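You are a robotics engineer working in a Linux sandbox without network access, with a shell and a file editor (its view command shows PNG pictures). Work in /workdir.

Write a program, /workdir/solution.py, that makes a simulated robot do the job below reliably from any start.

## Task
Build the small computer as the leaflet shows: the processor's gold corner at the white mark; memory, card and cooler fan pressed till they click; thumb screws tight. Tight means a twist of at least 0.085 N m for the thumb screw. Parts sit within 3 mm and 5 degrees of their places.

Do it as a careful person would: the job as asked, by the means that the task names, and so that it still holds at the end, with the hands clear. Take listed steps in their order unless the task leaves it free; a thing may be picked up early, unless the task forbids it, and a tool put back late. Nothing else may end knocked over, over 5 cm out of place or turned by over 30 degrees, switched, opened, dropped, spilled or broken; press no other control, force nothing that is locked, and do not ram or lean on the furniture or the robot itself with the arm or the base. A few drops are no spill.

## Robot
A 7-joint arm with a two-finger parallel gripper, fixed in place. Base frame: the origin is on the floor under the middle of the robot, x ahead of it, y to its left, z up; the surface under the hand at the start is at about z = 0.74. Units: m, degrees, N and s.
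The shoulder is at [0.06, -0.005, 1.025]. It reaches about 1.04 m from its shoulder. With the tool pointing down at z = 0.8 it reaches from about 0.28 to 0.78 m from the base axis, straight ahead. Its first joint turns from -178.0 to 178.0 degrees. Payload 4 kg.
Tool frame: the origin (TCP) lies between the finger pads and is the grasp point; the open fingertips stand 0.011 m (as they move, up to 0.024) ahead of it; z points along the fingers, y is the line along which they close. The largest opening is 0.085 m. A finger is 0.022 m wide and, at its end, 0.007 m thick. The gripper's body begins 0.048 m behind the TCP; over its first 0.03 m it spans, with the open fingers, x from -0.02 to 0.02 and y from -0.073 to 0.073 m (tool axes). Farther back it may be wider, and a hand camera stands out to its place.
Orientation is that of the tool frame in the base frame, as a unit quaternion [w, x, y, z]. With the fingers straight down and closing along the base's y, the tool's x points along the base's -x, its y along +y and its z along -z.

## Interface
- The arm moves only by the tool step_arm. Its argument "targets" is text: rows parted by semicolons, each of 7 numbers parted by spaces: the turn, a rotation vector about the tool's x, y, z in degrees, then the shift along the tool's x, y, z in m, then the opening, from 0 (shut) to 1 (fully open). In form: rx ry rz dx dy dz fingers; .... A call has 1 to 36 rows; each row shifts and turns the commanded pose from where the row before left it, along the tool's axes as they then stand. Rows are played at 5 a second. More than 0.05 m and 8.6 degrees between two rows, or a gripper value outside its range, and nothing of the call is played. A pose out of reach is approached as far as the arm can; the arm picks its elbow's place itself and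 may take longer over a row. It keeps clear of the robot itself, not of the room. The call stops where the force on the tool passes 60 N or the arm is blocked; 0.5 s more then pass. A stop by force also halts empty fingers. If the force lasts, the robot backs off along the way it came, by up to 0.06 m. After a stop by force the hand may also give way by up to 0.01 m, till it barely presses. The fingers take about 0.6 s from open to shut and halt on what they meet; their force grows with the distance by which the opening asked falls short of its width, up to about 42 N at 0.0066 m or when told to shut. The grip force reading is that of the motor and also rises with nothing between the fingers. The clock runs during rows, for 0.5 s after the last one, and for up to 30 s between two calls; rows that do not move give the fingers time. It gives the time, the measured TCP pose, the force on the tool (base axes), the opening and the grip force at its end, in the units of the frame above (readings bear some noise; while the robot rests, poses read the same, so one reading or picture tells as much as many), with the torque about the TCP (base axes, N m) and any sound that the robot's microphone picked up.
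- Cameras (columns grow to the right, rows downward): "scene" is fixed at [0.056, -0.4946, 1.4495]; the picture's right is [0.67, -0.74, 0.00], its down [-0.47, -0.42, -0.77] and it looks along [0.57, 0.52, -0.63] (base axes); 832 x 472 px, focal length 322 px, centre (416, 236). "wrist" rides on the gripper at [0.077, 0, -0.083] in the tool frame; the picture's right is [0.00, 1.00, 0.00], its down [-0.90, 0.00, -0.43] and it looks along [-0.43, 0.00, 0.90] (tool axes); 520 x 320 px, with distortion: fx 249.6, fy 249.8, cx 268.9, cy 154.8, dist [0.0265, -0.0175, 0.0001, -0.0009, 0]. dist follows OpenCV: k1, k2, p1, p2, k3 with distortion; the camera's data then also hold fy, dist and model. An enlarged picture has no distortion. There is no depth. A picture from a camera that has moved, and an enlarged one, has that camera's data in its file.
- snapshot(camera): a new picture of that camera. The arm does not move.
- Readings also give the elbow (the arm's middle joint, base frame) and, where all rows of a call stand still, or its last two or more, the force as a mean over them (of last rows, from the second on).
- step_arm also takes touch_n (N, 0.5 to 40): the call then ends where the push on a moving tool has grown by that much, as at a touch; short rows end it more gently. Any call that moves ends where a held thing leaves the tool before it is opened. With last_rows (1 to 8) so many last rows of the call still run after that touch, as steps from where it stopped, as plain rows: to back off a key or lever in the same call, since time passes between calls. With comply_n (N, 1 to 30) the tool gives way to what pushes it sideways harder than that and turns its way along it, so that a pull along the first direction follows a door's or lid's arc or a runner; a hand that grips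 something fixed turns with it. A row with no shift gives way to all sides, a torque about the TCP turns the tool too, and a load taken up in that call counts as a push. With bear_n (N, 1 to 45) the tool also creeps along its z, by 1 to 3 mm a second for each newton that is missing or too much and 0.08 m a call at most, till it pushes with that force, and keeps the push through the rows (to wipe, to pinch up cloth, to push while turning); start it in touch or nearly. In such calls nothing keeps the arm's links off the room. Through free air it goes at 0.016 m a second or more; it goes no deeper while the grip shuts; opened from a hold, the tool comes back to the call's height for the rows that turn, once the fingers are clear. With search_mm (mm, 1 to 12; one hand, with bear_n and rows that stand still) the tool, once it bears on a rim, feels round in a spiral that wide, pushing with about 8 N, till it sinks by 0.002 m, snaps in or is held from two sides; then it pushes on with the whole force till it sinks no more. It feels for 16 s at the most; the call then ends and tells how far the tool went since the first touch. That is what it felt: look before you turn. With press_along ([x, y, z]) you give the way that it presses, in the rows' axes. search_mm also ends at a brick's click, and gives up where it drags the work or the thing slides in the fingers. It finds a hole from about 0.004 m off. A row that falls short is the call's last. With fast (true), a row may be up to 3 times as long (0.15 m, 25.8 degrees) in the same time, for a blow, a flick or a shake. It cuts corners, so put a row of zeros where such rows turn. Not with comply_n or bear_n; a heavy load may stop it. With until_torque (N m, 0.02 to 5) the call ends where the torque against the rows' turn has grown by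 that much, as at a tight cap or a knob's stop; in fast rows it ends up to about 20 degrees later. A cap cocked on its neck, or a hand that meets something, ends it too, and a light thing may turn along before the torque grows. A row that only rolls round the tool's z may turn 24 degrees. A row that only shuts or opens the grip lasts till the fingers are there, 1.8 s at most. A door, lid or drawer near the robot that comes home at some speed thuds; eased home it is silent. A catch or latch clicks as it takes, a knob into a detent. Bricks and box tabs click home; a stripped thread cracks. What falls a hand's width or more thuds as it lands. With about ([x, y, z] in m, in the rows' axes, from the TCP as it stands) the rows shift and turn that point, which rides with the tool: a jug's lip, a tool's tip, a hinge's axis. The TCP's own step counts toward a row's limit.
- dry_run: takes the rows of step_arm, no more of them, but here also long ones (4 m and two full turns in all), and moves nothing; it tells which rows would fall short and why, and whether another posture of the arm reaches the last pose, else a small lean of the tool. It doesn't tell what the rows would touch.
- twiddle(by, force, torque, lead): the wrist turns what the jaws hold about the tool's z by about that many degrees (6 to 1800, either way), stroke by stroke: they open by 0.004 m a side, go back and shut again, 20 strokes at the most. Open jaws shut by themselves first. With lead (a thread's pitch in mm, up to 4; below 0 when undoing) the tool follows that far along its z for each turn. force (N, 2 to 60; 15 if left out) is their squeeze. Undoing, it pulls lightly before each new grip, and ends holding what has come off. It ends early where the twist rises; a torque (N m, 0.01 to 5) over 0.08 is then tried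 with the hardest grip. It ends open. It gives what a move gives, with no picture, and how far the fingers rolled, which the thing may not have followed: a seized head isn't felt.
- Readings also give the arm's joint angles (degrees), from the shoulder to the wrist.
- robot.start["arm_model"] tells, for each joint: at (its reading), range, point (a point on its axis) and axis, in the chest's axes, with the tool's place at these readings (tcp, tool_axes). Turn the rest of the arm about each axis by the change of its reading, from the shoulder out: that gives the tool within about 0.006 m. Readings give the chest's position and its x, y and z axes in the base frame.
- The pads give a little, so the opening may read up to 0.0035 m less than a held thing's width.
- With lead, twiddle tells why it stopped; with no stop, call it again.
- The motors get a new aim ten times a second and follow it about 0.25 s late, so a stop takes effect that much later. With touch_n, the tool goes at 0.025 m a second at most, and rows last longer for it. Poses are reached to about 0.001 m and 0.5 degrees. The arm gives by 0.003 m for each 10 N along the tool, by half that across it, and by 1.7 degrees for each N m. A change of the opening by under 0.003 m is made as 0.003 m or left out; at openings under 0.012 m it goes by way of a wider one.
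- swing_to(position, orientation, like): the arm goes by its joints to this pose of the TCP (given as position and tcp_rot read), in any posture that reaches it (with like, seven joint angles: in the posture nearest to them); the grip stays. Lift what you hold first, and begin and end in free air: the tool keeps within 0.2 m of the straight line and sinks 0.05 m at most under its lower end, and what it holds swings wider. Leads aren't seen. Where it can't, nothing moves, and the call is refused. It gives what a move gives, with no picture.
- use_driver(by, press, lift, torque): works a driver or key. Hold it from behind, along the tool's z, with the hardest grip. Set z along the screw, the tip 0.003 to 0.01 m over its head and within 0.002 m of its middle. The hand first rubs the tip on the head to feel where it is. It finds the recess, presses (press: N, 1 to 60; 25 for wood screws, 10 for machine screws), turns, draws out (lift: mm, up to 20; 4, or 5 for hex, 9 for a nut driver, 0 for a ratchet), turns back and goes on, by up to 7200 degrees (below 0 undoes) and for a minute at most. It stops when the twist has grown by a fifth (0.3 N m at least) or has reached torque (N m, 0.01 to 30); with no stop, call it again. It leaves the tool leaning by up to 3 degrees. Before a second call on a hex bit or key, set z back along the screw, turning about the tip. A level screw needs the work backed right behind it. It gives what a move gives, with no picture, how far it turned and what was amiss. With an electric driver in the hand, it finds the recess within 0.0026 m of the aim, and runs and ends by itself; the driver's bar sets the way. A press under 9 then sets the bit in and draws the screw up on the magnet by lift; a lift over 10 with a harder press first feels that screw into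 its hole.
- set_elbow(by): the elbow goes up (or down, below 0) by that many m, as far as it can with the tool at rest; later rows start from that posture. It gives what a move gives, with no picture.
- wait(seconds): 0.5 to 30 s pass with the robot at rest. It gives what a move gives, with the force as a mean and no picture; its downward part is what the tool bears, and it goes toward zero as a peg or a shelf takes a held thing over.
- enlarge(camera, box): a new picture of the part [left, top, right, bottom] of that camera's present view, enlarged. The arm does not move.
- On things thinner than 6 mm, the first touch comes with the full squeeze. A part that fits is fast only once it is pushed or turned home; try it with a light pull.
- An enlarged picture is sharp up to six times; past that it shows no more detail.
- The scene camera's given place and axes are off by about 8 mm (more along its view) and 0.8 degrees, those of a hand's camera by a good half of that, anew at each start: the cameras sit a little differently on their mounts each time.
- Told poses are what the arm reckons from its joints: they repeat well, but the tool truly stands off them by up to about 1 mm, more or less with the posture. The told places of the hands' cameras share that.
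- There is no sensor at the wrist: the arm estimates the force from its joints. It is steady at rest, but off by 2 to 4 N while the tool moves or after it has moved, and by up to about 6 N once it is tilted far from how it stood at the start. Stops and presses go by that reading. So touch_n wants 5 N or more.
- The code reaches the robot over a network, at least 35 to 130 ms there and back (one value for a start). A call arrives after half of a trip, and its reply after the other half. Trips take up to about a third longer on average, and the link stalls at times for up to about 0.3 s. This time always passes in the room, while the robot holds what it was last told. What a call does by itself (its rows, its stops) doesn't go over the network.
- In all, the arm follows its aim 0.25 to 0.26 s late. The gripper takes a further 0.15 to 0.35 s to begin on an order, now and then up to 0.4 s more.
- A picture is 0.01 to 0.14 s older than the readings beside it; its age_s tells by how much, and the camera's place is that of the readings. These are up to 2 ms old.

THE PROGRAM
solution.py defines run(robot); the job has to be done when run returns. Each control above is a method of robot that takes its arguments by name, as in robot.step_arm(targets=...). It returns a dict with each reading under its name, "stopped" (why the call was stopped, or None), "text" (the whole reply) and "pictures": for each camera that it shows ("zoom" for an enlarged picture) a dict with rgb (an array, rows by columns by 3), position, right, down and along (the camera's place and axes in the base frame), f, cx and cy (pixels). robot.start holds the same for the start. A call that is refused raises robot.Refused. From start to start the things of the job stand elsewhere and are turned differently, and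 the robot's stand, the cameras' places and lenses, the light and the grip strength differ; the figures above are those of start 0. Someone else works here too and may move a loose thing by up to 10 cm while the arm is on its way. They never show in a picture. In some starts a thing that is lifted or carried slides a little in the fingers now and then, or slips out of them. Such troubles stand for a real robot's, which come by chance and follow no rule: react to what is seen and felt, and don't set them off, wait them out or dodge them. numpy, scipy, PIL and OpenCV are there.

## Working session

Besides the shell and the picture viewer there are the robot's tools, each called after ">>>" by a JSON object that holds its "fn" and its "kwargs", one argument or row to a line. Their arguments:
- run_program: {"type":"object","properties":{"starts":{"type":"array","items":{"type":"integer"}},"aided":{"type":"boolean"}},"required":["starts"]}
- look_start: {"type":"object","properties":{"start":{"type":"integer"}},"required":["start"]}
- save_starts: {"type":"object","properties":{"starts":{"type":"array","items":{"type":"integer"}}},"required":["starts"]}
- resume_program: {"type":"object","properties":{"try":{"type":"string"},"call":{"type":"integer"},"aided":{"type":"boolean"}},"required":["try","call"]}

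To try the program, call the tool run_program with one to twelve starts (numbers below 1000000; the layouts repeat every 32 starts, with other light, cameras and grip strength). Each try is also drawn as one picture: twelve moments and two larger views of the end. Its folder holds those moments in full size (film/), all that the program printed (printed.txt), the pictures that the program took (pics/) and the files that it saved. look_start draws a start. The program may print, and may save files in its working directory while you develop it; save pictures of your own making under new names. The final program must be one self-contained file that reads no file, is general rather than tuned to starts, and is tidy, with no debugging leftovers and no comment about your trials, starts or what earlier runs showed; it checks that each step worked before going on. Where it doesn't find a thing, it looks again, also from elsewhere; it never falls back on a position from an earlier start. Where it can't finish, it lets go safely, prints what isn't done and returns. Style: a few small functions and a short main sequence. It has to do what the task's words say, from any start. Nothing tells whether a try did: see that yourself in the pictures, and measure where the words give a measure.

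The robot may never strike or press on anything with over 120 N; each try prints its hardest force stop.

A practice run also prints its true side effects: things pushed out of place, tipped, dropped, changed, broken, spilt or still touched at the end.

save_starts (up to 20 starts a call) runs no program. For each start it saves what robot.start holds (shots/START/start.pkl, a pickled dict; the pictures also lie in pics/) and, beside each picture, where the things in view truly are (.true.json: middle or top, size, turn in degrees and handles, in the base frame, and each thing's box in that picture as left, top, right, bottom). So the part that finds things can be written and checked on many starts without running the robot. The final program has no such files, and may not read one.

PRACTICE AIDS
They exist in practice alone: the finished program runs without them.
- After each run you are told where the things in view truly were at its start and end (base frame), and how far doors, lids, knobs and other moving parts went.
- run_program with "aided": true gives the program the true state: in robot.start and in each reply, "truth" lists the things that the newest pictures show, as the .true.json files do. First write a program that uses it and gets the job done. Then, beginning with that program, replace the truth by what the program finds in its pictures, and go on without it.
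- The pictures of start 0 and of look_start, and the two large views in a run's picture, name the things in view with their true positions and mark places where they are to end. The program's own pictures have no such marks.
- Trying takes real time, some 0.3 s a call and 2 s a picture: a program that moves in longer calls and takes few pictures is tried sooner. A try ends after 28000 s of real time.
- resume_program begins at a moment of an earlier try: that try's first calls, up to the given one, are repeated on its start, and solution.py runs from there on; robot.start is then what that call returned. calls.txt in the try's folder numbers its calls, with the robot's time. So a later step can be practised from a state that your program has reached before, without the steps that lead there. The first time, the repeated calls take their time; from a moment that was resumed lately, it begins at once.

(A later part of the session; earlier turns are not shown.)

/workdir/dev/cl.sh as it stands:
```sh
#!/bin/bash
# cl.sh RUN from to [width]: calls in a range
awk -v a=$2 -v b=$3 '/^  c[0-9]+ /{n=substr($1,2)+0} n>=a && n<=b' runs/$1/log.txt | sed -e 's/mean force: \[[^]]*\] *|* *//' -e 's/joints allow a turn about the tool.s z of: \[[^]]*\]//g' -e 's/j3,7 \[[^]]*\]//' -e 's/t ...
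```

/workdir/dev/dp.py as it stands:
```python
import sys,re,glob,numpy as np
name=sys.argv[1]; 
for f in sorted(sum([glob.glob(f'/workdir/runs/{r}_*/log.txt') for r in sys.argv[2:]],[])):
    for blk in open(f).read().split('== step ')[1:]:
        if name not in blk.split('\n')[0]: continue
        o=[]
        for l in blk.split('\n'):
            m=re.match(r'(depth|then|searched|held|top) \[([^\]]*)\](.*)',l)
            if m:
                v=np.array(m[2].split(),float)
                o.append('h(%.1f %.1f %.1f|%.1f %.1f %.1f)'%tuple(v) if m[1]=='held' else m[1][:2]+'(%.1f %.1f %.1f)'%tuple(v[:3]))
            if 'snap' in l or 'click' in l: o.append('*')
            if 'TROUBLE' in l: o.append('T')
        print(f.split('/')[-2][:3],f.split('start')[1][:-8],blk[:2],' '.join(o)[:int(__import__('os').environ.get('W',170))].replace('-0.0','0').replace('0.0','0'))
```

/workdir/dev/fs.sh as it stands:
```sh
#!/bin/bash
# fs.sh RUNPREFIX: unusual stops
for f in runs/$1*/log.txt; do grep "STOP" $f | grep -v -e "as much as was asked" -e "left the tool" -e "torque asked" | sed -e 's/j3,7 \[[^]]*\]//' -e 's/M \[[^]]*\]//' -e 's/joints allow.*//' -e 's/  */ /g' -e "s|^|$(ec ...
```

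```bash
cd /workdir && grep -n "209 N" runs/028_start7/*.txt | cut -c1-600; grep -c "left the tool" runs/028_start7/log.txt; grep "left the tool" runs/028_start7/log.txt | sed -e 's/j3,7 \[[^]]*\]//' -e 's/M \[[^]]*\]//' -e 's/joints allow.*//' -e 's/  */ /g' | cut -c1-250; dev/cl.sh 028_start10 436 451 170
```

```text
runs/028_start7/log.txt:1839:  c1549 3491s twiddle 1 {'by': 270, 'force': 15, 'torque': 0.1, 'lead': 1.0} [511.6 309.6 804. ] F [-1.5, -1.1, -2.3] M [0.22, -0.05, 0.06] w 16.4 g 0.1 j3,7 [23.5, -173.4] STOP the force on the tool passed its limit at 209 N (the readings are from after the stop); the commanded pose is now the measured one mean force: [-0.86, -1.59, 6.73] | stops so far: 1, the hardest at 209 N | stopped: the force on the tool passed its limit at 209 N (the readings are from after the stop); the commanded pose is now the measured one | fingers rolled: 200.0 | strokes: 2
runs/028_start7/log.txt:1840:  c1550 3492s shift<tighten<tighten 2  [512.9 310.2 803.3] F [-2.9, 0.0, 0.4] M [0.16, -0.38, 0.14] w 0.0 g 31.2 j3,7 [25.0, -172.2]  joints allow a turn about the tool's z of: [20.0, -360.0] | stops so far: 1, the hardest at 209 N
runs/028_start7/log.txt:1841:  c1551 3494s twiddle 1 {'by': 1800, 'force': 15, 'torque': 0.1, 'lead': 1.0} [512.9 310.2 803.4] F [-2.8, 0.0, 0.4] M [0.14, -0.36, 0.15] w 0.0 g 31.6 j3,7 [24.9, -172.3] STOP the jaws are shut, and hold nothing mean force: [-2.88, 0.06, 0.44] | stops so far: 1, the hardest at 209 N | fingers rolled: 0.0 | strokes: 0 | stopped: the jaws are shut, and hold nothing
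runs/028_start7/log.txt:1842:  c1552 3496s grip<release<build_in 3  [512.9 310.2 803.5] F [-2.9, 0.0, 0.4] M [0.15, -0.37, 0.14] w 12.7 g 0.1 j3,7 [24.9, -172.3]  mean force: [-2.88, 0.05, 0.43] | joints allow a turn about the tool's z of: [20.0, -360.0] | stops so far: 1, the hardest at 209 N
runs/028_start7/log.txt:1843:  c1553 3498s go<release<build_in 7  [513.7 309.9 828.3] F [-2.3, 0.6, -0.6] M [0.12, -0.27, -0.07] w 12.7 g 0.1 j3,7 [33.0, -168.6]  mean force: [-2.22, 0.45, -0.66] | joints allow a turn about the tool's z of: [20.0, -360.0] | stops so far: 1, the hardest at 209 N
runs/028_start7/log.txt:1845:  c1554 3499s grip<let_go<install 3  [513.7 309.9 828.2] F [-2.3, 0.7, -0.5] M [0.12, -0.26, -0.08] w 17.9 g 0.1 j3,7 [33.0, -168.6]  mean force: [-2.3, 0.63, -0.58] | joints allow a turn about the tool's z of: [20.0, -360.0] | stops so far: 1, the hardest at 209 N
runs/028_start7/log.txt:1846:  c1555 3501s shift<let_go<install 7  [513.5 310.1 854. ] F [-3.6, -1.2, -2.0] M [0.31, -0.54, -0.06] w 17.9 g 0.1 j3,7 [34.0, -169.5]  joints allow a turn about the tool's z of: [20.0, -360.0] | stops so far: 1, the hardest at 209 N
runs/028_start7/log.txt:1847:  c1556 3503s shift<let_go<install 5  [513.2 310.  883.7] F [-2.9, 0.5, -2.1] M [0.03, -0.37, 0.01] w 17.9 g 0.1 j3,7 [34.9, -170.6]  joints allow a turn about the tool's z of: [20.0, -360.0] | stops so far: 1, the hardest at 209 N
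runs/028_start7/log.txt:1849:  c1557 3504s go<look_round<find_lost 2  [513.  310.5 944.2] F [-1.8, -0.6, 0.7] M [0.22, -0.27, 0.02] w 17.9 g 0.0 j3,7 [36.4, -172.8]  joints allow a turn about the tool's z of: [20.0, -360.0] | stops so far: 1, the hardest at 209 N
runs/028_start7/log.txt:1850:  c1558 3512s go<travel<look_round 36  [ 577.4  161.  1044.7] F [-3.4, 0.0, -0.3] M [0.06, -0.37, 0.02] w 85.3 g 0.1 j3,7 [-0.6, -0.3]  mean force: [-3.31, -0.06, -0.32] | joints allow a turn about the tool's z of: [220.0, -220.0] | stops so far: 1, the hardest at 209 N
runs/028_start7/log.txt:1851:  c1560 3515s go<travel<look_round 12  [ 377.9  216.3 1044.9] F [-1.2, 0.4, -0.4] M [0.19, -0.15, -0.05] w 85.3 g 0.1 j3,7 [-10.4, 11.3]  mean force: [-1.47, 0.49, -0.4] | joints allow a turn about the tool's z of: [180.0, -250.0] | stops so far: 1, the hardest at 209 N
runs/028_start7/log.txt:1852:  c1562 3518s go<travel<look_round 12  [ 396.8  423.7 1044.4] F [-2.3, -0.9, 1.4] M [0.27, -0.32, 0.04] w 85.3 g 0.1 j3,7 [-28.8, -11.7]  mean force: [-1.92, -0.88, 1.43] | joints allow a turn about the tool's z of: [180.0, -220.0] | stops so far: 1, the hardest at 209 N
runs/028_start7/log.txt:1853:  c1564 3521s go<travel<look_round 10  [ 543.   331.4 1046.4] F [-1.5, 0.2, 0.9] M [0.01, -0.24, 0.03] w 85.3 g 0.1 j3,7 [-22.0, -8.6]  mean force: [-1.8, -0.02, 1.04] | joints allow a turn about the tool's z of: [190.0, -210.0] | stops so far: 1, the hardest at 209 N
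runs/028_start7/log.txt:1855:  c1566 3532s go<look_round<find_lost 1  [ 543.   331.5 1046.3] F [-1.5, 0.2, 0.9] M [0.01, -0.24, 0.03] w 85.3 g 0.1 j3,7 [-22.0, -8.6]  mean force: [-1.52, 0.19, 0.93] | joints allow a turn about the tool's z of: [190.0, -210.0] | stops so far: 1, the hardest at 209 N
runs/028_start7/log.txt:1856:  c1567 3535s go<travel<look_round 10  [ 566.8  182.3 1045.3] F [-0.8, -0.4, 0.1] M [0.26, 0.03, -0.05] w 85.3 g 0.0 j3,7 [-17.9, -6.9]  mean force: [-0.92, -0.48, 0.17] | joints allow a turn about the tool's z of: [220.0, -220.0] | stops so far: 1, the hardest at 209 N
runs/028_start7/log.txt:1857:  c1569 3538s go<travel<look_round 12  [ 365.2  230.4 1044.5] F [-1.6, -1.0, 0.1] M [0.45, -0.22, 0.09] w 85.3 g 0.1 j3,7 [-22.7, 22.5]  mean force: [-1.8, -0.88, -0.14] | joints allow a turn about the tool's z of: [120.0, -250.0] | stops so far: 1, the hardest at 209 N
runs/028_start7/log.txt:1858:  c1571 3541s go<travel<look_round 12  [ 375.2  436.9 1044.9] F [-1.3, -0.3, 1.3] M [0.12, -0.22, 0.02] w 85.3 g 0.1 j3,7 [-43.5, -17.8]  mean force: [-1.39, -0.52, 1.08] | joints allow a turn about the tool's z of: [180.0, -220.0] | stops so far: 1, the hardest at 209 N
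runs/028_start7/log.txt:1859:  c1573 3544s go<travel<look_round 10  [ 524.6  350.  1045.2] F [-2.2, -2.1, 0.1] M [0.47, -0.27, 0.02] w 85.3 g 0.0 j3,7 [-37.8, -15.5]  mean force: [-2.23, -2.02, 0.0] | joints allow a turn about the tool's z of: [180.0, -210.0] | stops so far: 1, the hardest at 209 N
runs/028_start7/log.txt:1863:  c1575 3565s grip<let_go<install 3  [ 524.6  350.  1045.2] F [-2.3, -2.2, 0.2] M [0.49, -0.28, 0.0] w 85.3 g 0.0 j3,7 [-37.8, -15.5]  mean force: [-2.27, -2.13, 0.15] | joints allow a turn about the tool's z of: [180.0, -210.0] | stops so far: 1, the hardest at 209 N
runs/028_start7/log.txt:1864:  c1576 3567s shift<let_go<install 7  [ 520.3  347.5 1070.2] F [-1.6, -1.2, -1.8] M [0.26, -0.31, 0.03] w 85.3 g 0.1 j3,7 [-38.0, -14.7]  joints allow a turn about the tool's z of: [180.0, -210.0] | stops so far: 1, the hardest at 209 N
runs/028_start7/log.txt:1865:  c1577 3568s shift<let_go<install 5  [ 520.4  347.2 1099.5] F [-1.1, -1.5, 0.1] M [0.3, -0.16, -0.02] w 85.3 g 0.0 j3,7 [-37.8, -13.6]  joints allow a turn about the tool's z of: [180.0, -210.0] | stops so far: 1, the hardest at 209 N
runs/028_start7/log.txt:1867:  c1578 3569s go<look_round<find_lost 1  [ 520.4  347.1 1099.5] F [-1.0, -1.5, 0.1] M [0.29, -0.16, -0.02] w 85.3 g 0.1 j3,7 [-37.8, -13.6]  mean force: [-1.09, -1.52, 0.05] | joints allow a turn about the tool's z of: [180.0, -210.0] | stops so far: 1, the hardest at 209 N
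runs/028_start7/log.txt:1868:  c1579 3572s go<travel<look_round 10  [ 567.6  183.1 1044.6] F [-3.0, -0.4, 0.6] M [0.08, -0.32, 0.09] w 85.3 g 0.1 j3,7 [-34.7, -13.8]  mean force: [-2.54, -0.32, 0.44] | joints allow a turn about the tool's z of: [180.0, -220.0] | stops so far: 1, the hardest at 209 N
runs/028_start7/log.txt:1869:  c1581 3575s go<travel<look_round 12  [ 365.2  230.  1044.6] F [-2.2, -0.8, -0.7] M [0.39, -0.22, -0.04] w 85.3 g 0.1 j3,7 [-34.8, 34.7]  mean force: [-2.45, -0.73, -0.58] | joints allow a turn about the tool's z of: [70.0, -250.0] | stops so far: 1, the hardest at 209 N
runs/028_start7/log.txt:1870:  c1583 3578s go<travel<look_round 12  [ 374.4  438.1 1045.5] F [-3.2, -0.1, -0.4] M [0.07, -0.46, 0.09] w 85.3 g 0.1 j3,7 [-58.8, -25.5]  mean force: [-3.07, -0.27, -0.09] | joints allow a turn about the tool's z of: [170.0, -220.0] | stops so far: 1, the hardest at 209 N
runs/028_start7/log.txt:1871:  c1585 3581s go<travel<look_round 10  [ 525.5  350.9 1044.3] F [-1.3, -0.4, -0.4] M [0.18, -0.15, 0.11] w 85.3 g 0.0 j3,7 [-52.3, -21.3]  mean force: [-1.25, -0.25, -0.49] | joints allow a turn about the tool's z of: [170.0, -210.0] | stops so far: 1, the hardest at 209 N
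runs/028_start7/log.txt:1873:  c1587 3594s go<look_round<find_lost 1  [ 525.3  350.8 1045.2] F [-1.3, -0.3, -0.5] M [0.09, -0.18, 0.07] w 85.3 g 0.0 j3,7 [-52.3, -21.2]  joints allow a turn about the tool's z of: [170.0, -210.0] | stops so far: 1, the hardest at 209 N
runs/028_start7/log.txt:1874:  c1588 3597s go<travel<look_round 10  [ 566.   182.1 1044.9] F [-0.4, 0.0, -1.1] M [0.17, -0.11, 0.06] w 85.3 g 0.0 j3,7 [-51.3, -21.5]  mean force: [-0.81, -0.04, -0.99] | joints allow a turn about the tool's z of: [170.0, -220.0] | stops so far: 1, the hardest at 209 N
runs/028_start7/log.txt:1875:  c1590 3601s go<travel<look_round 12  [ 365.8  231.6 1044.9] F [0.3, 0.5, 0.1] M [0.1, 0.04, 0.11] w 85.3 g 0.0 j3,7 [-137.3, -27.8]  mean force: [-0.01, -0.02, 0.01] | joints allow a turn about the tool's z of: [190.0, -250.0] | stops so far: 1, the hardest at 209 N
runs/028_start7/log.txt:1877:  c1591 3602s go<unwind<travel 3  [ 365.8  231.6 1044.9] F [0.3, 0.5, 0.0] M [0.09, 0.07, 0.11] w 85.3 g 0.1 j3,7 [-137.3, -27.8]  mean force: [0.27, 0.57, 0.01] | joints allow a turn about the tool's z of: [190.0, -250.0] | stops so far: 1, the hardest at 209 N
runs/028_start7/log.txt:1878:  c1592 3609s swing_to 1  [ 370.3  252.1 1100.6] F [-1.4, 0.0, -0.5] M [0.08, -0.15, 0.01] w 85.3 g 0.1 j3,7 [-1.3, 0.0]  stops so far: 1, the hardest at 209 N
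runs/028_start7/log.txt:1879:  c1593 3612s go<move<travel 12  [ 365.6  230.1 1045.2] F [-1.5, 0.7, 0.5] M [0.12, -0.12, 0.02] w 85.3 g 0.0 j3,7 [-1.3, 0.2]  mean force: [-1.39, 0.83, 0.35] | joints allow a turn about the tool's z of: [220.0, -250.0] | stops so far: 1, the hardest at 209 N
runs/028_start7/log.txt:1880:  c1595 3614s go<travel<look_round 12  [ 373.3  437.8 1045.1] F [-1.6, -2.2, 0.4] M [0.34, -0.29, 0.13] w 85.3 g 0.0 j3,7 [-15.0, -5.4]  mean force: [-1.86, -2.22, 0.5] | joints allow a turn about the tool's z of: [220.0, -220.0] | stops so far: 1, the hardest at 209 N
runs/028_start7/log.txt:1881:  c1597 3617s go<travel<look_round 10  [ 526.3  350.7 1045.9] F [-3.2, -1.6, 0.1] M [0.3, -0.41, 0.13] w 85.3 g 0.0 j3,7 [-8.5, -3.1]  mean force: [-2.87, -1.44, 0.11] | joints allow a turn about the tool's z of: [190.0, -200.0] | stops so far: 1, the hardest at 209 N
runs/028_start7/log.txt:1885:  c1599 3640s grip<let_go<install 3  [ 526.3  350.7 1046. ] F [-3.1, -1.5, 0.2] M [0.29, -0.39, 0.14] w 85.3 g 0.0 j3,7 [-8.5, -3.1]  mean force: [-3.13, -1.47, 0.16] | joints allow a turn about the tool's z of: [190.0, -200.0] | stops so far: 1, the hardest at 209 N
runs/028_start7/log.txt:1886:  c1600 3642s shift<let_go<install 7  [ 521.8  348.5 1070.8] F [-2.4, -1.2, -2.3] M [0.38, -0.45, -0.11] w 85.3 g 0.0 j3,7 [-8.6, -3.0]  joints allow a turn about the tool's z of: [190.0, -200.0] | stops so far: 1, the hardest at 209 N
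runs/028_start7/log.txt:1887:  c1601 3643s shift<let_go<install 5  [ 522.1  348.4 1101.4] F [-2.1, 0.0, -2.4] M [0.08, -0.3, -0.01] w 85.3 g 0.0 j3,7 [-8.6, -2.7]  joints allow a turn about the tool's z of: [190.0, -200.0] | stops so far: 1, the hardest at 209 N
runs/028_start7/log.txt:1889:  c1602 3644s go<look_round<find_lost 1  [ 521.9  348.4 1101.3] F [-2.0, -0.5, -2.1] M [0.12, -0.36, 0.0] w 85.3 g 0.0 j3,7 [-8.6, -2.8]  mean force: [-2.02, -0.55, -2.19] | joints allow a turn about the tool's z of: [190.0, -200.0] | stops so far: 1, the hardest at 209 N
runs/028_start7/log.txt:1890:  c1603 3647s go<travel<look_round 11  [ 567.4  182.7 1045.2] F [-2.6, 1.9, 0.5] M [-0.15, -0.24, 0.09] w 85.3 g 0.1 j3,7 [-3.4, -1.1]  mean force: [-2.5, 1.77, 0.51] | joints allow a turn about the tool's z of: [220.0, -220.0] | stops so far: 1, the hardest at 209 N
runs/028_start7/log.txt:1891:  c1605 3650s go<travel<look_round 12  [ 366.   230.5 1043.6] F [-1.8, -2.0, 0.2] M [0.45, -0.06, 0.13] w 85.3 g 0.1 j3,7 [-13.3, 11.4]  mean force: [-1.46, -2.01, 0.23] | joints allow a turn about the tool's z of: [180.0, -250.0] | stops so far: 1, the hardest at 209 N
runs/028_start7/log.txt:1892:  c1607 3653s go<travel<look_round 12  [ 373.9  437.6 1045.5] F [-2.1, -1.0, -1.4] M [0.28, -0.32, 0.05] w 85.3 g 0.1 j3,7 [-29.3, -11.7]  mean force: [-1.97, -1.09, -1.11] | joints allow a turn about the tool's z of: [180.0, -220.0] | stops so far: 1, the hardest at 209 N
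runs/028_start7/log.txt:1893:  c1609 3655s go<travel<look_round 10  [ 526.3  351.4 1045.4] F [-2.3, -1.4, -0.7] M [0.36, -0.32, 0.11] w 85.3 g 0.2 j3,7 [-22.4, -8.4]  mean force: [-2.31, -1.23, -0.5] | joints allow a turn about the tool's z of: [190.0, -210.0] | stops so far: 1, the hardest at 209 N
runs/028_start7/log.txt:1895:  c1611 3669s go<look_round<find_lost 1  [ 526.3  351.4 1045.3] F [-2.2, -1.4, -0.7] M [0.37, -0.3, 0.1] w 85.3 g 0.1 j3,7 [-22.4, -8.4]  mean force: [-2.28, -1.41, -0.67] | joints allow a turn about the tool's z of: [190.0, -210.0] | stops so far: 1, the hardest at 209 N
runs/028_start7/log.txt:1896:  c1612 3671s go<travel<look_round 10  [ 566.2  182.2 1046.1] F [-0.9, 1.5, -0.8] M [-0.07, -0.09, 0.05] w 85.3 g 0.1 j3,7 [-17.2, -6.6]  mean force: [-0.98, 1.3, -0.69] | joints allow a turn about the tool's z of: [220.0, -220.0] | stops so far: 1, the hardest at 209 N
runs/028_start7/log.txt:1897:  c1614 3674s go<travel<look_round 12  [ 365.4  230.8 1043.8] F [-2.8, -0.9, -0.5] M [0.31, -0.46, -0.02] w 85.3 g 0.0 j3,7 [-22.2, 20.8]  mean force: [-2.64, -0.93, -0.45] | joints allow a turn about the tool's z of: [120.0, -250.0] | stops so far: 1, the hardest at 209 N
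runs/028_start7/log.txt:1898:  c1616 3677s go<travel<look_round 12  [ 374.7  437.4 1045. ] F [-1.8, -1.2, -0.6] M [0.31, -0.26, 0.02] w 85.3 g 0.1 j3,7 [-44.7, -18.7]  mean force: [-1.79, -1.09, -0.41] | joints allow a turn about the tool's z of: [180.0, -220.0] | stops so far: 1, the hardest at 209 N
runs/028_start7/log.txt:1899:  c1618 3680s go<travel<look_round 10  [ 525.9  351.6 1045.5] F [-2.0, 0.1, -0.4] M [0.17, -0.23, -0.01] w 85.3 g 0.1 j3,7 [-37.4, -14.7]  mean force: [-1.91, 0.09, -0.31] | joints allow a turn about the tool's z of: [180.0, -210.0] | stops so far: 1, the hardest at 209 N
runs/028_start7/log.txt:1903:  c1620 3701s grip<let_go<install 3  [ 525.9  351.6 1045.5] F [-2.0, 0.0, -0.4] M [0.2, -0.25, 0.0] w 85.3 g 0.1 j3,7 [-37.4, -14.7]  mean force: [-2.0, 0.05, -0.43] | joints allow a turn about the tool's z of: [180.0, -210.0] | stops so far: 1, the hardest at 209 N
runs/028_start7/log.txt:1904:  c1621 3703s shift<let_go<install 7  [ 521.3  349.1 1070.8] F [-2.2, -1.2, -0.8] M [0.32, -0.33, 0.03] w 85.3 g 0.0 j3,7 [-37.6, -13.9]  joints allow a turn about the tool's z of: [180.0, -210.0] | stops so far: 1, the hardest at 209 N
runs/028_start7/log.txt:1905:  c1622 3705s shift<let_go<install 5  [ 520.9  349.  1100.2] F [-2.2, -0.9, -2.3] M [0.37, -0.37, -0.13] w 85.3 g 0.1 j3,7 [-37.4, -12.8]  joints allow a turn about the tool's z of: [180.0, -210.0] | stops so far: 1, the hardest at 209 N
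runs/028_start7/log.txt:1907:  c1623 3706s go<look_round<find_lost 1  [ 521.   348.9 1099.9] F [-2.1, -0.9, -2.3] M [0.38, -0.35, -0.13] w 85.3 g 0.0 j3,7 [-37.4, -12.8]  mean force: [-2.18, -0.87, -2.26] | joints allow a turn about the tool's z of: [180.0, -210.0] | stops so far: 1, the hardest at 209 N
< truncated lines 52-262 >
...turn about the tool's z of: [200.0, -200.0] | stops so far: 1, the hardest at 209 N
runs/028_start7/log.txt:2222:  c1946 4534s go<travel<look_round 9  [ 709.6  158.4 1044.9] F [-2.5, -0.7, 0.1] M [0.18, -0.14, 0.12] w 85.3 g 0.0 j3,7 [-3.0, -2.2]  mean force: [-2.31, -0.37, -0.08] | joints allow a turn about the tool's z of: [220.0, -220.0] | stops so far: 1, the hardest at 209 N
runs/028_start7/log.txt:2223:  c1948 4536s go<travel<look_round 8  [ 711.5  262.4 1045.6] F [-3.6, -0.2, -1.3] M [0.14, -0.54, -0.02] w 85.3 g 0.1 j3,7 [-4.8, -3.0]  mean force: [-3.54, -0.15, -1.06] | joints allow a turn about the tool's z of: [210.0, -210.0] | stops so far: 1, the hardest at 209 N
runs/028_start7/log.txt:2224:  c1950 4539s go<travel<look_round 10  [ 764.5  127.6 1045.7] F [-2.9, 1.0, -0.9] M [0.02, -0.33, 0.01] w 85.3 g 0.0 j3,7 [-2.2, -0.9]  mean force: [-2.63, 0.94, -0.7] | joints allow a turn about the tool's z of: [200.0, -200.0] | stops so far: 1, the hardest at 209 N
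runs/028_start7/log.txt:2226:  c1952 4553s go<look_round<find_lost 1  [ 764.5  127.6 1045.7] F [-3.0, 1.2, -0.9] M [-0.01, -0.35, 0.0] w 85.3 g 0.0 j3,7 [-2.2, -0.9]  mean force: [-2.93, 1.17, -0.86] | joints allow a turn about the tool's z of: [200.0, -200.0] | stops so far: 1, the hardest at 209 N
runs/028_start7/log.txt:2227:  c1953 4555s go<travel<look_round 8  [ 774.6   32.  1045.3] F [-2.5, 1.3, -0.6] M [-0.05, -0.23, 0.04] w 85.3 g 0.1 j3,7 [-0.2, -0.2]  mean force: [-2.46, 1.05, -0.5] | joints allow a turn about the tool's z of: [200.0, -200.0] | stops so far: 1, the hardest at 209 N
runs/028_start7/log.txt:2228:  c1955 4558s go<travel<look_round 9  [ 709.1  158.1 1044.7] F [-2.4, 0.4, 0.4] M [0.12, -0.24, 0.12] w 85.3 g 0.0 j3,7 [-3.3, -2.0]  mean force: [-2.18, 0.41, 0.03] | joints allow a turn about the tool's z of: [220.0, -220.0] | stops so far: 1, the hardest at 209 N
runs/028_start7/log.txt:2229:  c1957 4560s go<travel<look_round 8  [ 711.6  262.6 1045. ] F [-2.0, -1.1, -0.2] M [0.34, -0.21, 0.27] w 85.3 g 0.2 j3,7 [-4.8, -3.0]  mean force: [-2.08, -0.86, -0.19] | joints allow a turn about the tool's z of: [200.0, -210.0] | stops so far: 1, the hardest at 209 N
runs/028_start7/log.txt:2230:  c1959 4562s go<travel<look_round 10  [ 764.7  127.9 1045.4] F [-3.0, 0.1, 1.0] M [0.08, -0.25, 0.08] w 85.3 g 0.0 j3,7 [-2.4, -0.7]  mean force: [-3.01, 0.12, 0.88] | joints allow a turn about the tool's z of: [200.0, -200.0] | stops so far: 1, the hardest at 209 N
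runs/028_start7/log.txt:2234:  c1961 4581s grip<let_go<install 3  [ 764.7  127.9 1045.4] F [-3.0, 0.2, 1.0] M [0.06, -0.26, 0.04] w 85.3 g 0.2 j3,7 [-2.4, -0.7]  mean force: [-3.06, 0.2, 0.96] | joints allow a turn about the tool's z of: [200.0, -200.0] | stops so far: 1, the hardest at 209 N
runs/028_start7/log.txt:2235:  c1962 4583s shift<let_go<install 7  [ 751.5  125.9 1066.9] F [-2.1, 0.8, -1.3] M [0.14, -0.38, -0.02] w 85.3 g 0.1 j3,7 [-2.5, -0.7]  joints allow a turn about the tool's z of: [200.0, -200.0] | stops so far: 1, the hardest at 209 N
runs/028_start7/log.txt:2236:  c1963 4584s shift<let_go<install 5  [ 751.3  126.1 1096.8] F [-2.1, 1.7, -0.3] M [-0.01, -0.35, -0.19] w 85.3 g 0.0 j3,7 [-2.5, -0.6]  joints allow a turn about the tool's z of: [200.0, -200.0] | stops so far: 1, the hardest at 209 N
runs/028_start7/log.txt:2238:  c1964 4585s go<look_round<find_lost 1  [ 751.2  126.1 1096.3] F [-2.2, 1.7, -0.3] M [-0.01, -0.34, -0.18] w 85.3 g 0.1 j3,7 [-2.5, -0.6]  mean force: [-2.16, 1.66, -0.32] | joints allow a turn about the tool's z of: [200.0, -200.0] | stops so far: 1, the hardest at 209 N
runs/028_start7/log.txt:2239:  c1965 4587s go<travel<look_round 9  [ 775.4   31.4 1045.5] F [-0.8, 1.4, 0.6] M [-0.01, 0.07, -0.05] w 85.3 g 0.1 j3,7 [-0.4, 0.0]  mean force: [-0.86, 1.45, 0.63] | joints allow a turn about the tool's z of: [200.0, -200.0] | stops so far: 1, the hardest at 209 N
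runs/028_start7/log.txt:2240:  c1967 4590s go<travel<look_round 9  [ 710.   158.4 1044.9] F [-2.8, 0.0, -0.7] M [0.22, -0.36, -0.01] w 85.3 g 0.0 j3,7 [-3.0, -2.6]  mean force: [-2.84, 0.18, -0.35] | joints allow a turn about the tool's z of: [220.0, -220.0] | stops so far: 1, the hardest at 209 N
runs/028_start7/log.txt:2241:  c1969 4592s go<travel<look_round 8  [ 710.3  262.4 1044.6] F [-2.3, 0.3, 0.7] M [0.15, -0.17, 0.04] w 85.3 g 0.0 j3,7 [-4.9, -2.7]  mean force: [-2.17, 0.27, 0.21] | joints allow a turn about the tool's z of: [200.0, -210.0] | stops so far: 1, the hardest at 209 N
runs/028_start7/log.txt:2242:  c1971 4594s go<travel<look_round 10  [ 764.8  128.8 1044.8] F [-2.7, 0.0, -0.2] M [0.15, -0.35, 0.11] w 85.3 g 0.0 j3,7 [-2.3, -0.9]  mean force: [-2.5, 0.08, -0.24] | joints allow a turn about the tool's z of: [200.0, -200.0] | stops so far: 1, the hardest at 209 N
runs/028_start7/log.txt:2244:  c1973 4609s go<look_round<find_lost 1  [ 764.8  128.8 1044.8] F [-2.6, 0.1, -0.3] M [0.13, -0.36, 0.12] w 85.3 g 0.1 j3,7 [-2.3, -0.9]  mean force: [-2.57, 0.12, -0.24] | joints allow a turn about the tool's z of: [200.0, -200.0] | stops so far: 1, the hardest at 209 N
runs/028_start7/log.txt:2245:  c1974 4611s go<travel<look_round 8  [ 775.3   31.2 1045.3] F [-2.5, 0.1, -1.1] M [0.04, -0.3, 0.1] w 85.3 g 0.0 j3,7 [-0.6, 0.0]  mean force: [-2.41, 0.22, -1.16] | joints allow a turn about the tool's z of: [200.0, -200.0] | stops so far: 1, the hardest at 209 N
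runs/028_start7/log.txt:2246:  c1976 4613s go<travel<look_round 9  [ 708.6  157.6 1044.3] F [-2.1, 1.5, 0.7] M [-0.02, -0.2, -0.02] w 85.3 g 0.1 j3,7 [-2.9, -2.6]  mean force: [-2.18, 1.1, 0.51] | joints allow a turn about the tool's z of: [220.0, -220.0] | stops so far: 1, the hardest at 209 N
runs/028_start7/log.txt:2247:  c1978 4616s go<travel<look_round 8  [ 712.2  263.  1045.6] F [-2.1, -0.4, 0.1] M [0.23, -0.36, 0.1] w 85.3 g 0.0 j3,7 [-4.7, -3.2]  mean force: [-2.19, -0.23, 0.17] | joints allow a turn about the tool's z of: [200.0, -210.0] | stops so far: 1, the hardest at 209 N
runs/028_start7/log.txt:2248:  c1980 4618s go<travel<look_round 10  [ 764.8  127.3 1045. ] F [-3.0, 0.9, -0.7] M [-0.04, -0.37, -0.07] w 85.3 g 0.0 j3,7 [-2.3, -1.0]  mean force: [-2.86, 0.77, -0.47] | joints allow a turn about the tool's z of: [200.0, -200.0] | stops so far: 1, the hardest at 209 N
runs/028_start7/log.txt:2252:  c1982 4636s grip<let_go<install 3  [ 764.9  127.3 1045. ] F [-3.0, 0.9, -0.6] M [-0.06, -0.33, -0.07] w 85.3 g 0.2 j3,7 [-2.3, -1.0]  mean force: [-2.99, 0.81, -0.68] | joints allow a turn about the tool's z of: [200.0, -200.0] | stops so far: 1, the hardest at 209 N
runs/028_start7/log.txt:2253:  c1983 4638s shift<let_go<install 7  [ 751.6  124.7 1066.1] F [-2.5, 0.2, -0.9] M [0.13, -0.39, 0.04] w 85.3 g 0.1 j3,7 [-2.4, -0.9]  joints allow a turn about the tool's z of: [200.0, -200.0] | stops so far: 1, the hardest at 209 N
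runs/028_start7/log.txt:2254:  c1984 4640s shift<let_go<install 5  [ 751.4  125.3 1096.4] F [-2.9, 0.9, -2.3] M [0.2, -0.43, -0.09] w 85.3 g 0.0 j3,7 [-2.4, -0.9]  joints allow a turn about the tool's z of: [200.0, -200.0] | stops so far: 1, the hardest at 209 N
runs/028_start7/log.txt:2256:  c1985 4641s go<look_round<find_lost 1  [ 751.5  125.3 1096.4] F [-3.1, 1.1, -2.3] M [0.18, -0.46, -0.14] w 85.3 g 0.0 j3,7 [-2.4, -0.9]  mean force: [-3.01, 1.08, -2.3] | joints allow a turn about the tool's z of: [200.0, -200.0] | stops so far: 1, the hardest at 209 N
runs/028_start7/log.txt:2257:  c1986 4643s go<travel<look_round 9  [ 775.5   31.8 1045. ] F [-2.4, 1.6, 0.9] M [0.0, -0.23, -0.03] w 85.3 g 0.1 j3,7 [-0.5, 0.2]  mean force: [-2.3, 1.59, 0.72] | joints allow a turn about the tool's z of: [200.0, -200.0] | stops so far: 1, the hardest at 209 N
runs/028_start7/log.txt:2258:  c1988 4646s go<travel<look_round 9  [ 709.   158.2 1044.9] F [-1.0, -0.1, 0.4] M [0.23, -0.01, 0.12] w 85.3 g 0.0 j3,7 [-2.8, -2.6]  mean force: [-1.23, 0.03, 0.26] | joints allow a turn about the tool's z of: [220.0, -220.0] | stops so far: 1, the hardest at 209 N
runs/028_start7/log.txt:2259:  c1990 4648s go<travel<look_round 8  [ 711.5  262.9 1045. ] F [-2.9, -0.5, -1.3] M [0.25, -0.54, -0.02] w 85.3 g 0.1 j3,7 [-5.2, -2.5]  mean force: [-2.6, -0.61, -1.17] | joints allow a turn about the tool's z of: [210.0, -210.0] | stops so far: 1, the hardest at 209 N
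runs/028_start7/log.txt:2260:  c1992 4650s go<travel<look_round 10  [ 764.   128.1 1045.2] F [-4.3, 2.5, -1.3] M [-0.16, -0.38, -0.15] w 85.3 g 0.0 j3,7 [-2.1, -1.2]  mean force: [-4.22, 2.07, -1.0] | joints allow a turn about the tool's z of: [200.0, -200.0] | stops so far: 1, the hardest at 209 N
runs/028_start7/log.txt:2262:  c1994 4665s go<look_round<find_lost 1  [ 764.   128.1 1045.1] F [-4.2, 2.6, -1.2] M [-0.15, -0.37, -0.17] w 85.3 g 0.1 j3,7 [-2.1, -1.2]  mean force: [-4.24, 2.51, -1.26] | joints allow a turn about the tool's z of: [200.0, -200.0] | stops so far: 1, the hardest at 209 N
runs/028_start7/log.txt:2263:  c1995 4667s go<travel<look_round 8  [ 774.8   31.9 1045.5] F [-4.2, 0.7, 0.0] M [0.12, -0.31, 0.02] w 85.3 g 0.0 j3,7 [-0.4, -0.2]  mean force: [-3.79, 0.96, -0.18] | joints allow a turn about the tool's z of: [200.0, -200.0] | stops so far: 1, the hardest at 209 N
runs/028_start7/log.txt:2264:  c1997 4670s go<travel<look_round 9  [ 709.4  158.  1045.1] F [-3.2, -0.3, -0.9] M [0.26, -0.42, 0.1] w 85.3 g 0.0 j3,7 [-3.0, -2.5]  mean force: [-3.18, -0.26, -0.93] | joints allow a turn about the tool's z of: [220.0, -220.0] | stops so far: 1, the hardest at 209 N
runs/028_start7/log.txt:2265:  c1999 4672s go<travel<look_round 8  [ 710.6  262.8 1045.3] F [-2.0, -0.1, -0.1] M [0.25, -0.34, 0.06] w 85.3 g 0.1 j3,7 [-5.1, -2.6]  mean force: [-1.69, -0.17, 0.01] | joints allow a turn about the tool's z of: [210.0, -210.0] | stops so far: 1, the hardest at 209 N
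runs/028_start7/log.txt:2266:  c2001 4675s go<travel<look_round 10  [ 764.3  127.4 1045. ] F [-2.8, 1.2, -0.3] M [-0.05, -0.3, 0.01] w 85.3 g 0.1 j3,7 [-2.6, -0.7]  mean force: [-2.66, 1.33, -0.17] | joints allow a turn about the tool's z of: [200.0, -200.0] | stops so far: 1, the hardest at 209 N
runs/028_start7/log.txt:2270:  c2003 4692s grip<let_go<install 3  [ 764.4  127.4 1045. ] F [-2.8, 1.3, -0.4] M [-0.07, -0.31, 0.01] w 85.3 g 0.1 j3,7 [-2.6, -0.7]  mean force: [-2.81, 1.24, -0.39] | joints allow a turn about the tool's z of: [200.0, -200.0] | stops so far: 1, the hardest at 209 N
runs/028_start7/log.txt:2271:  c2004 4694s shift<let_go<install 7  [ 751.4  124.8 1066.1] F [-1.4, 0.7, -1.1] M [0.12, -0.18, -0.07] w 85.3 g 0.0 j3,7 [-2.7, -0.7]  joints allow a turn about the tool's z of: [200.0, -200.0] | stops so far: 1, the hardest at 209 N
runs/028_start7/log.txt:2272:  c2005 4696s shift<let_go<install 5  [ 751.7  125.3 1096.8] F [-2.9, 0.9, -3.5] M [0.17, -0.59, -0.22] w 85.3 g 0.2 j3,7 [-2.7, -0.6]  joints allow a turn about the tool's z of: [200.0, -200.0] | stops so far: 1, the hardest at 209 N
runs/028_start7/log.txt:2274:  c2006 4697s shift<run<run 6  [ 752.1  125.2 1176.4] F [-3.5, 0.5, -0.5] M [0.04, -0.4, 0.06] w 85.3 g 0.0 j3,7 [-2.4, -0.3]  joints allow a turn about the tool's z of: [190.0, -190.0] | stops so far: 1, the hardest at 209 N
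7
 c245 744s shift<take<move_part 8 [422.2 152.9 828.2] F [-1.6, 0.0, -1.9] w 0.0 g 34.4 STOP stopped in row 8: the held thing left the tool; the commanded pose is now the measured one 
 c859 2086s go<move<travel 25 [587.2 69.6 809.9] F [-2.7, 0.4, 3.1] w 0.0 g 31.6 STOP stopped in row 22: the held thing left the tool; the commanded pose is now the measured one 
 c928 2261s go<travel<insert 36 [257.5 406.5 917.9] F [-2.9, 0.9, -0.1] w 26.5 g 0.0 STOP stopped in row 10: the held thing left the tool; the commanded pose is now the measured one 
 c1142 2666s go<move<press_from_above 25 [423.4 380.1 845.7] F [-2.4, -1.0, 0.1] w 0.0 g 34.4 STOP stopped in row 25: the held thing left the tool; the commanded pose is now the measured one mean force: [-2.23, -0.48, 0.4] | 
 c1265 2909s go<travel<insert 36 [585.5 117.4 917. ] F [-2.0, -0.6, -0.3] w 0.0 g 30.5 STOP stopped in row 5: the held thing left the tool; the commanded pose is now the measured one 
 c1501 3393s shift<take<move_part 8 [353.4 279.9 816.9] F [-0.8, -0.7, -2.1] w 0.0 g 32.5 STOP stopped in row 7: the held thing left the tool; the commanded pose is now the measured one 
 c1813 4181s shift<set_down<take 13 {'touch_n': 7} [836.4 227.6 854.2] F [-2.0, 0.0, 0.7] w 0.0 g 34.1 STOP stopped in row 2: the held thing left the tool; the commanded pose is now the measured one 
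 c436 1070s grip<release 3 [354.4 521.3 808.8] F [0.2 -0.3 -0.8] w 12.8 g 0.2 
 c437 1072s go<release 8 [354.2 522. 833.9] F [1.1 -1.1 -0.3] w 12.8 g 0.2 
 c438 1076s go<move<press_from_above 16 [354.7 521.2 844.9] F [-0.1 0.5 0.8] w 0.0 g 35.8 
 c439 1077s go<move<align 4 [353.7 521.7 823.5] F [0.4 2.0 1.0] w 0.0 g 35.4 
 c440 1078s go<move<align 3 [354.7 521.8 823.6] F [-0.3 1.8 0.7] w 0.0 g 35.2 
 c441 1081s shift<press_from_above 13 t6 [355.2 522.5 820.1] F [-0.8 -0.3 1.1] w 0.0 g 33.9 STOP stopped in row 9: TOUCH
top [ 1.02 -0.03 -4.52 0. 0 0.05]
 c442 1082s shift<press<press_from_above 5 [354.3 521.4 820. ] F [-0.4 -0.3 4.3] w 0.0 g 33.3 
 p [-0.31 -0.02 4.42] [-2.06 -0.84 3.5 ]
 c443 1084s shift<press<press_from_above 5 [355.1 522. 820.1] F [-0.8 -1.0 7.8] w 0.0 g 33.8 
 p [ 0.65 -0.45 4.52] [-2.71 -0.85 7.25]
 c444 1085s shift<press<press_from_above 5 [354.9 521.7 820.1] F [-1.1 -0.4 13.1] w 0.0 g 34.3 
 p [ 0.43 -0.41 4.52] [-2.37 -0.28 12.34]
 c445 1087s shift<press<press_from_above 6 [354.8 521.6 819.9] F [-0.4 -1.1 18.3] w 0.0 g 33.8 
 p [ 0.4 -0.39 4.32] [-2.68 -1.19 17.64]
 c446 1089s shift<press<press_from_above 6 [355. 521.7 819.9] F [-1.0 -1.6 25.3] w 0.0 g 33.9 
 p [ 0.66 -0.51 4.32] [-3.5 -1.14 24.34]
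 c447 1091s shift<press<press_from_above 6 [355.1 521.9 819.8] F [-0.8 -2.8 32.7] w 0.0 g 33.2 
 p [ 1.02 -0.48 4.23] [-4.39 -1.72 31.71]
 c448 1092s shift<press<press_from_above 6 [354.9 521.5 819.7] F [-0.9 -2.7 38.4] w 0.0 g 34.0 
 p [ 0.71 -0.49 4.13] [-4.42 -1.63 37.75]
 c449 1094s shift<press<press_from_above 6 [353.9 520.5 814.8] F [-0.1 -1.1 4.5] w 0.0 g 34.1 STOP stopped in row 5: the force on the tool passed its limit at 82 N (the r
 p [-0.65 -0.11 -0.77] [-2.89 -2.04 42.09]
top [-1.32 0.46 0.78 0.43 1.67 0.05] True
 c450 1096s shift<press_from_above 7 [354. 520.6 838.8] F [-0.6 -1.6 -0.3] w 0.0 g 35.2 | stops so far: 1 the hardest at 82 N
 c451 1098s go<move<check 6 [353.7 520.6 883.3] F [1.3 -0.7 1.2] w 84.7 g 0.0 | stops so far: 1 the hardest at 82 N
 fit#127 measure_host d [ 0.01 -0.24 0.07 0 0. -0.03] m 0.74
 fit#128 check d [-0.12 0.03 0 0. 0 -0.05] m 0.91
 fit#129 check d [-0.05 -0.99 -3.24 -1.68 -0.59 0.14] m 0.68
result [-0.12 0.03 0 0. 0 -0.05] 0.91 askew [-0.05 -0.99 -0.24 -1.68 -0.59 0.14] 0.68
== step 9 power unit after call 455
```

```bash
cd /workdir
sed -i "s/s\/joints allow a turn/s\/|* *stops so far.*\/\/' -e 's\/joints allow a turn/" dev/cl.sh; dev/cl.sh 028_start7 1522 1549 150 | grep -v "go<move<align" | head -40
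```

```text
 c1523 3450s go<travel<approach 14 [353. 279.8 845.1] F [-1.5 -1.6 1.2] w 46.0 g 0.0 
 fit#378 approach d [-0.74 -0.05 0.32 0. 0 0. ] m 0.68
 c1525 3451s go<move<approach 3 [353. 279.4 829. ] F [-0.7 -0.7 2.6] w 26.0 g 0.0 
 c1526 3454s go<take 10 t8 [353. 279.7 798.2] F [-1.5 -0.5 1.6] w 26.0 g 0.1 
felt [-0.18 0.34 -0.51 -0.16 -0.2 -0.4 ]
 c1534 3463s grip<take 3 [352.9 279. 794.8] F [-1.4 0.3 -0.1] w 13.5 g 43.1 
 c1535 3465s shift<take 8 [352.9 279.2 819.8] F [-2.0 -0.6 -2.9] w 13.5 g 42.7 
 c1536 3469s go<travel<insert 15 [511.8 306.7 825.2] F [-2.1 -1.0 -0.1] w 13.5 g 43.0 
 fit#379 measure_held d [-0.38 -0.06 0. 0.33 0.57 -0.07] m 0.69
 fit#380 measure_held d [ 0.32 1.04 -2.52 0. 0.97 0.99] m 0.75
 fit#381 measure_held d [ 0.35 1.09 -1.66 -0.08 0.94 1.39] m 0.74
held [-1.3 0.16 -2.52 -0.84 -0.49 0.99] 0.75
 fit#382 measure_host d [ 0.09 0.11 0.19 0 0. 0.17] m 0.66
 c1548 3482s shift<lower<insert 14 t7 [513.5 307.7 804.8] F [-3.5 -1.4 2.0] w 13.5 g 42.4 STOP stopped in row 9: TOUCH
depth [-0.34 0.3 5.81 -0.05 0.16 0.07]
 c1549 3491s twiddle 1 {'by': 270 'force': 15 'torque': 0.1 'lead': 1.0} [511.6 309.6 804. ] F [-1.5 -1.1 -2.3] w 16.4 g 0.1 STOP the force on the too
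```

```bash
cd /workdir && python dev/dp.py thumb 024 025 028 | sed 's/|[^)]*)/)/g' | cut -c1-130 | awk '{printf "%s%s", $0, (length($0)>60||NR%2==0?"\n":"   ;  ")}' | head -40
```

```text
024 0 1  de(0 0.6 4.9) th(0 0.6 4.9)   ;  024 0 2  de(-0.3 0.6 4.4) th(-0.3 0.6 4.4)
024 0 11 de(-0.3 0 4.3) th(-0.3 0 4.3)   ;  024 10 1  de(-0.6 -0.8 4.6) th(-0.6 -0.8 4.6)
024 10 2  de(0.1 -0.6 4.6) th(0.1 -0.6 4.6)   ;  024 11 1  de(0.1 -0.5 4.1) th(0.1 -0.5 4.1)
024 11 2  de(0.7 -0.4 4.0) th(0.7 -0.4 4.0)   ;  024 12 1  de(0 0.3 4.7) th(0 0.3 4.7)
024 12 2  de(-0.2 0.3 4.5) th(-0.2 0.3 4.5)   ;  024 12 11 de(-0.5 0.2 4.2) th(-0.5 0.2 4.2)
024 13 1  T T T   ;  024 13 2  T T T
024 13 11 T T T   ;  024 3 1  de(0.4 -0.7 5.0) th(0.4 -0.7 5.0)
024 3 2  de(0.3 0.3 4.3) th(0.3 0.3 4.3)   ;  024 3 11 de(0.3 0 3.7) th(0.3 0 3.7)
024 4 1  T de(0.5 -0.8 4.7) th(0.5 -0.8 4.7)   ;  024 4 2  de(0.9 -0.4 5.1) th(0.9 -0.4 5.1)
024 4 11 de(0.5 -0.5 4.5) th(0.5 -0.5 4.5)   ;  024 6 1  de(0.8 -0.2 4.5) th(0.8 -0.2 4.5)
024 6 2  de(0.3 0.2 4.7) th(0.3 0.2 4.7)   ;  024 8 1  de(0.1 -0.2 4.4) th(0.1 -0.2 4.4)
024 8 2  de(-0.1 0.4 4.8) th(-0.1 0.4 4.8)   ;  024 8 11 de(0.2 -0.1 3.8) th(0.2 -0.1 3.8)
024 9 1  de(-0.1 -0.1 4.9) th(-0.1 -0.1 4.9)   ;  024 9 2  de(-0.1 -0.2 4.7) th(-0.1 -0.2 4.7)
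024 9 11 de(-0.6 0.5 3.9) th(-0.6 0.5 3.9)   ;  025 10 1  h(-0.9 0 0) de(-0.4 0 4.1) th(-0.4 0 4.1)
025 10 2  h(0.1 0.1 0) de(-0.3 -0.6 4.8) th(-0.3 -0.6 4.8)   ;  025 10 11 h(-0.2 0 0) de(0.1 -0.4 4.0) th(0.1 -0.4 4.0)
025 11 1  h(-0.1 0 0) de(0.4 -0.2 4.6) th(0.4 -0.2 4.6)   ;  025 11 2  h(-0.3 0 0) de(0.5 -0.3 3.9) th(0.5 -0.3 3.9)
025 11 11 h(0.6 0 0) de(0.6 -0.2 4.0) th(0.6 -0.2 4.0)   ;  025 12 1  h(-0.4 -0.1 -2.0) de(0 0.8 3.7) th(0 0.8 3.7)
025 12 2  h(-0.1 0.1 0) de(0 0.1 4.6) th(0 0.1 4.6)   ;  025 12 11 h(-0.3 0 0) de(-0.4 0.1 4.3) th(-0.4 0.1 4.3)
025 13 1  h(-0.2 0 0) de(0.5 -0.8 4.0) th(0.5 -0.8 4.0)   ;  025 13 2  h(-0.1 -0.1 0) de(0.6 -0.3 4.5) th(0.6 -0.3 4.5)
025 13 11 h(-0.3 0 0) de(1.0 -0.7 4.2) th(1.0 -0.7 4.2)   ;  025 3 1  h(-0.1 0 0) de(0 -0.5 4.4) th(0 -0.5 4.4)
025 3 2  h(-0.1 0 0) de(0.8 0 4.9) th(0.8 0 4.9)   ;  025 3 11 h(-0.1 0 0) de(0.7 -0.3 3.3) th(0.7 -0.3 3.3)
025 4 1  h(-0.2 0 0) de(-0.2 0.2 5.5) th(-0.2 0.2 5.5)   ;  025 4 2  h(-0.4 0 0) de(-0.4 0.3 5.2) th(-0.4 0.3 5.2)
025 4 11 h(-0.3 0 0) de(-0.5 0.7 4.8) th(-0.5 0.7 4.8)   ;  025 6 1  h(-0.2 0.1 0) de(-0.3 0.3 7.9) th(0.5 0.1 4.0)
025 6 2  h(-0.8 0.1 0) de(0.7 0.2 4.9) th(0.7 0.2 4.9)   ;  025 6 11 h(-0.4 0.2 0) de(0.5 0 4.4) th(0.5 0 4.4)
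025 7 1  h(-0.1 0.1 0) de(0.7 -0.9 4.7) th(0.7 -0.9 4.7)   ;  025 7 2  h(0.1 0 0) de(0.6 -0.4 4.6) th(0.6 -0.4 4.6)
028 0 1  h(-0.4 0.1 0) de(0.8 0.1 7.9) se(0.3 0.4 3.8)   ;  028 0 2  h(-0.1 -0.1 0) de(-0.2 0.3 4.9)
028 0 11 h(-0.3 0 0) de(-0.3 0.2 4.2)   ;  028 1 1  h(1.0 0 0) de(0.1 -0.1 4.6)
028 1 2  h(0.3 0 0) de(0.9 0.1 5.2)   ;  028 1 11 h(0.4 0 0) de(0.5 -0.2 6.0) se(0.3 0.5 5.8)
028 10 1  h(-0.2 0.1 0) de(0.1 0.3 4.7)   ;  028 10 2  h(0.1 0 0) de(0 0.2 4.9)
028 10 11 h(0 0 0) de(-0.2 0.5 4.6)   ;  028 12 1  h(-0.2 0 0) de(0 0.1 4.8)
028 12 2  h(0 0 0) de(-0.2 0.4 4.3)   ;  028 12 11 h(-0.3 0 0) de(-0.5 0.4 4.1)
028 2 1  h(0.3 0 0) de(-0.5 0.5 4.7)   ;  028 2 2  h(0.3 0 0) de(-0.1 0 4.7)
028 2 11 h(0.2 0.1 0) de(-0.5 0.6 4.4)   ;  028 4 1  h(-0.4 0 0) de(-0.6 0.6 5.2)
028 4 2  h(-0.1 0 0) de(-0.9 0.6 4.9)   ;  028 4 11 h(0.1 0 0) de(-1.8 0 6.3) se(-1.4 -0.7 5.9)
028 7 1  h(0.1 0.1 0) de(-0.4 0.1 4.3)   ;  028 7 2  h(0.6 -0.1 0) de(-1.0 0.1 5.3)
028 7 11 T h(-1.3 0.2 -2.5) de(-0.3 0.3 5.8) T T T T T T T T T
028 9 1  h(-0.5 0 0) de(0 0.5 3.9)
028 9 2  h(0.5 0 0) de(-0.2 -0.2 5.0)   ;  028 9 11 h(0.2 0.1 0) de(-0.2 0 3.8)
```

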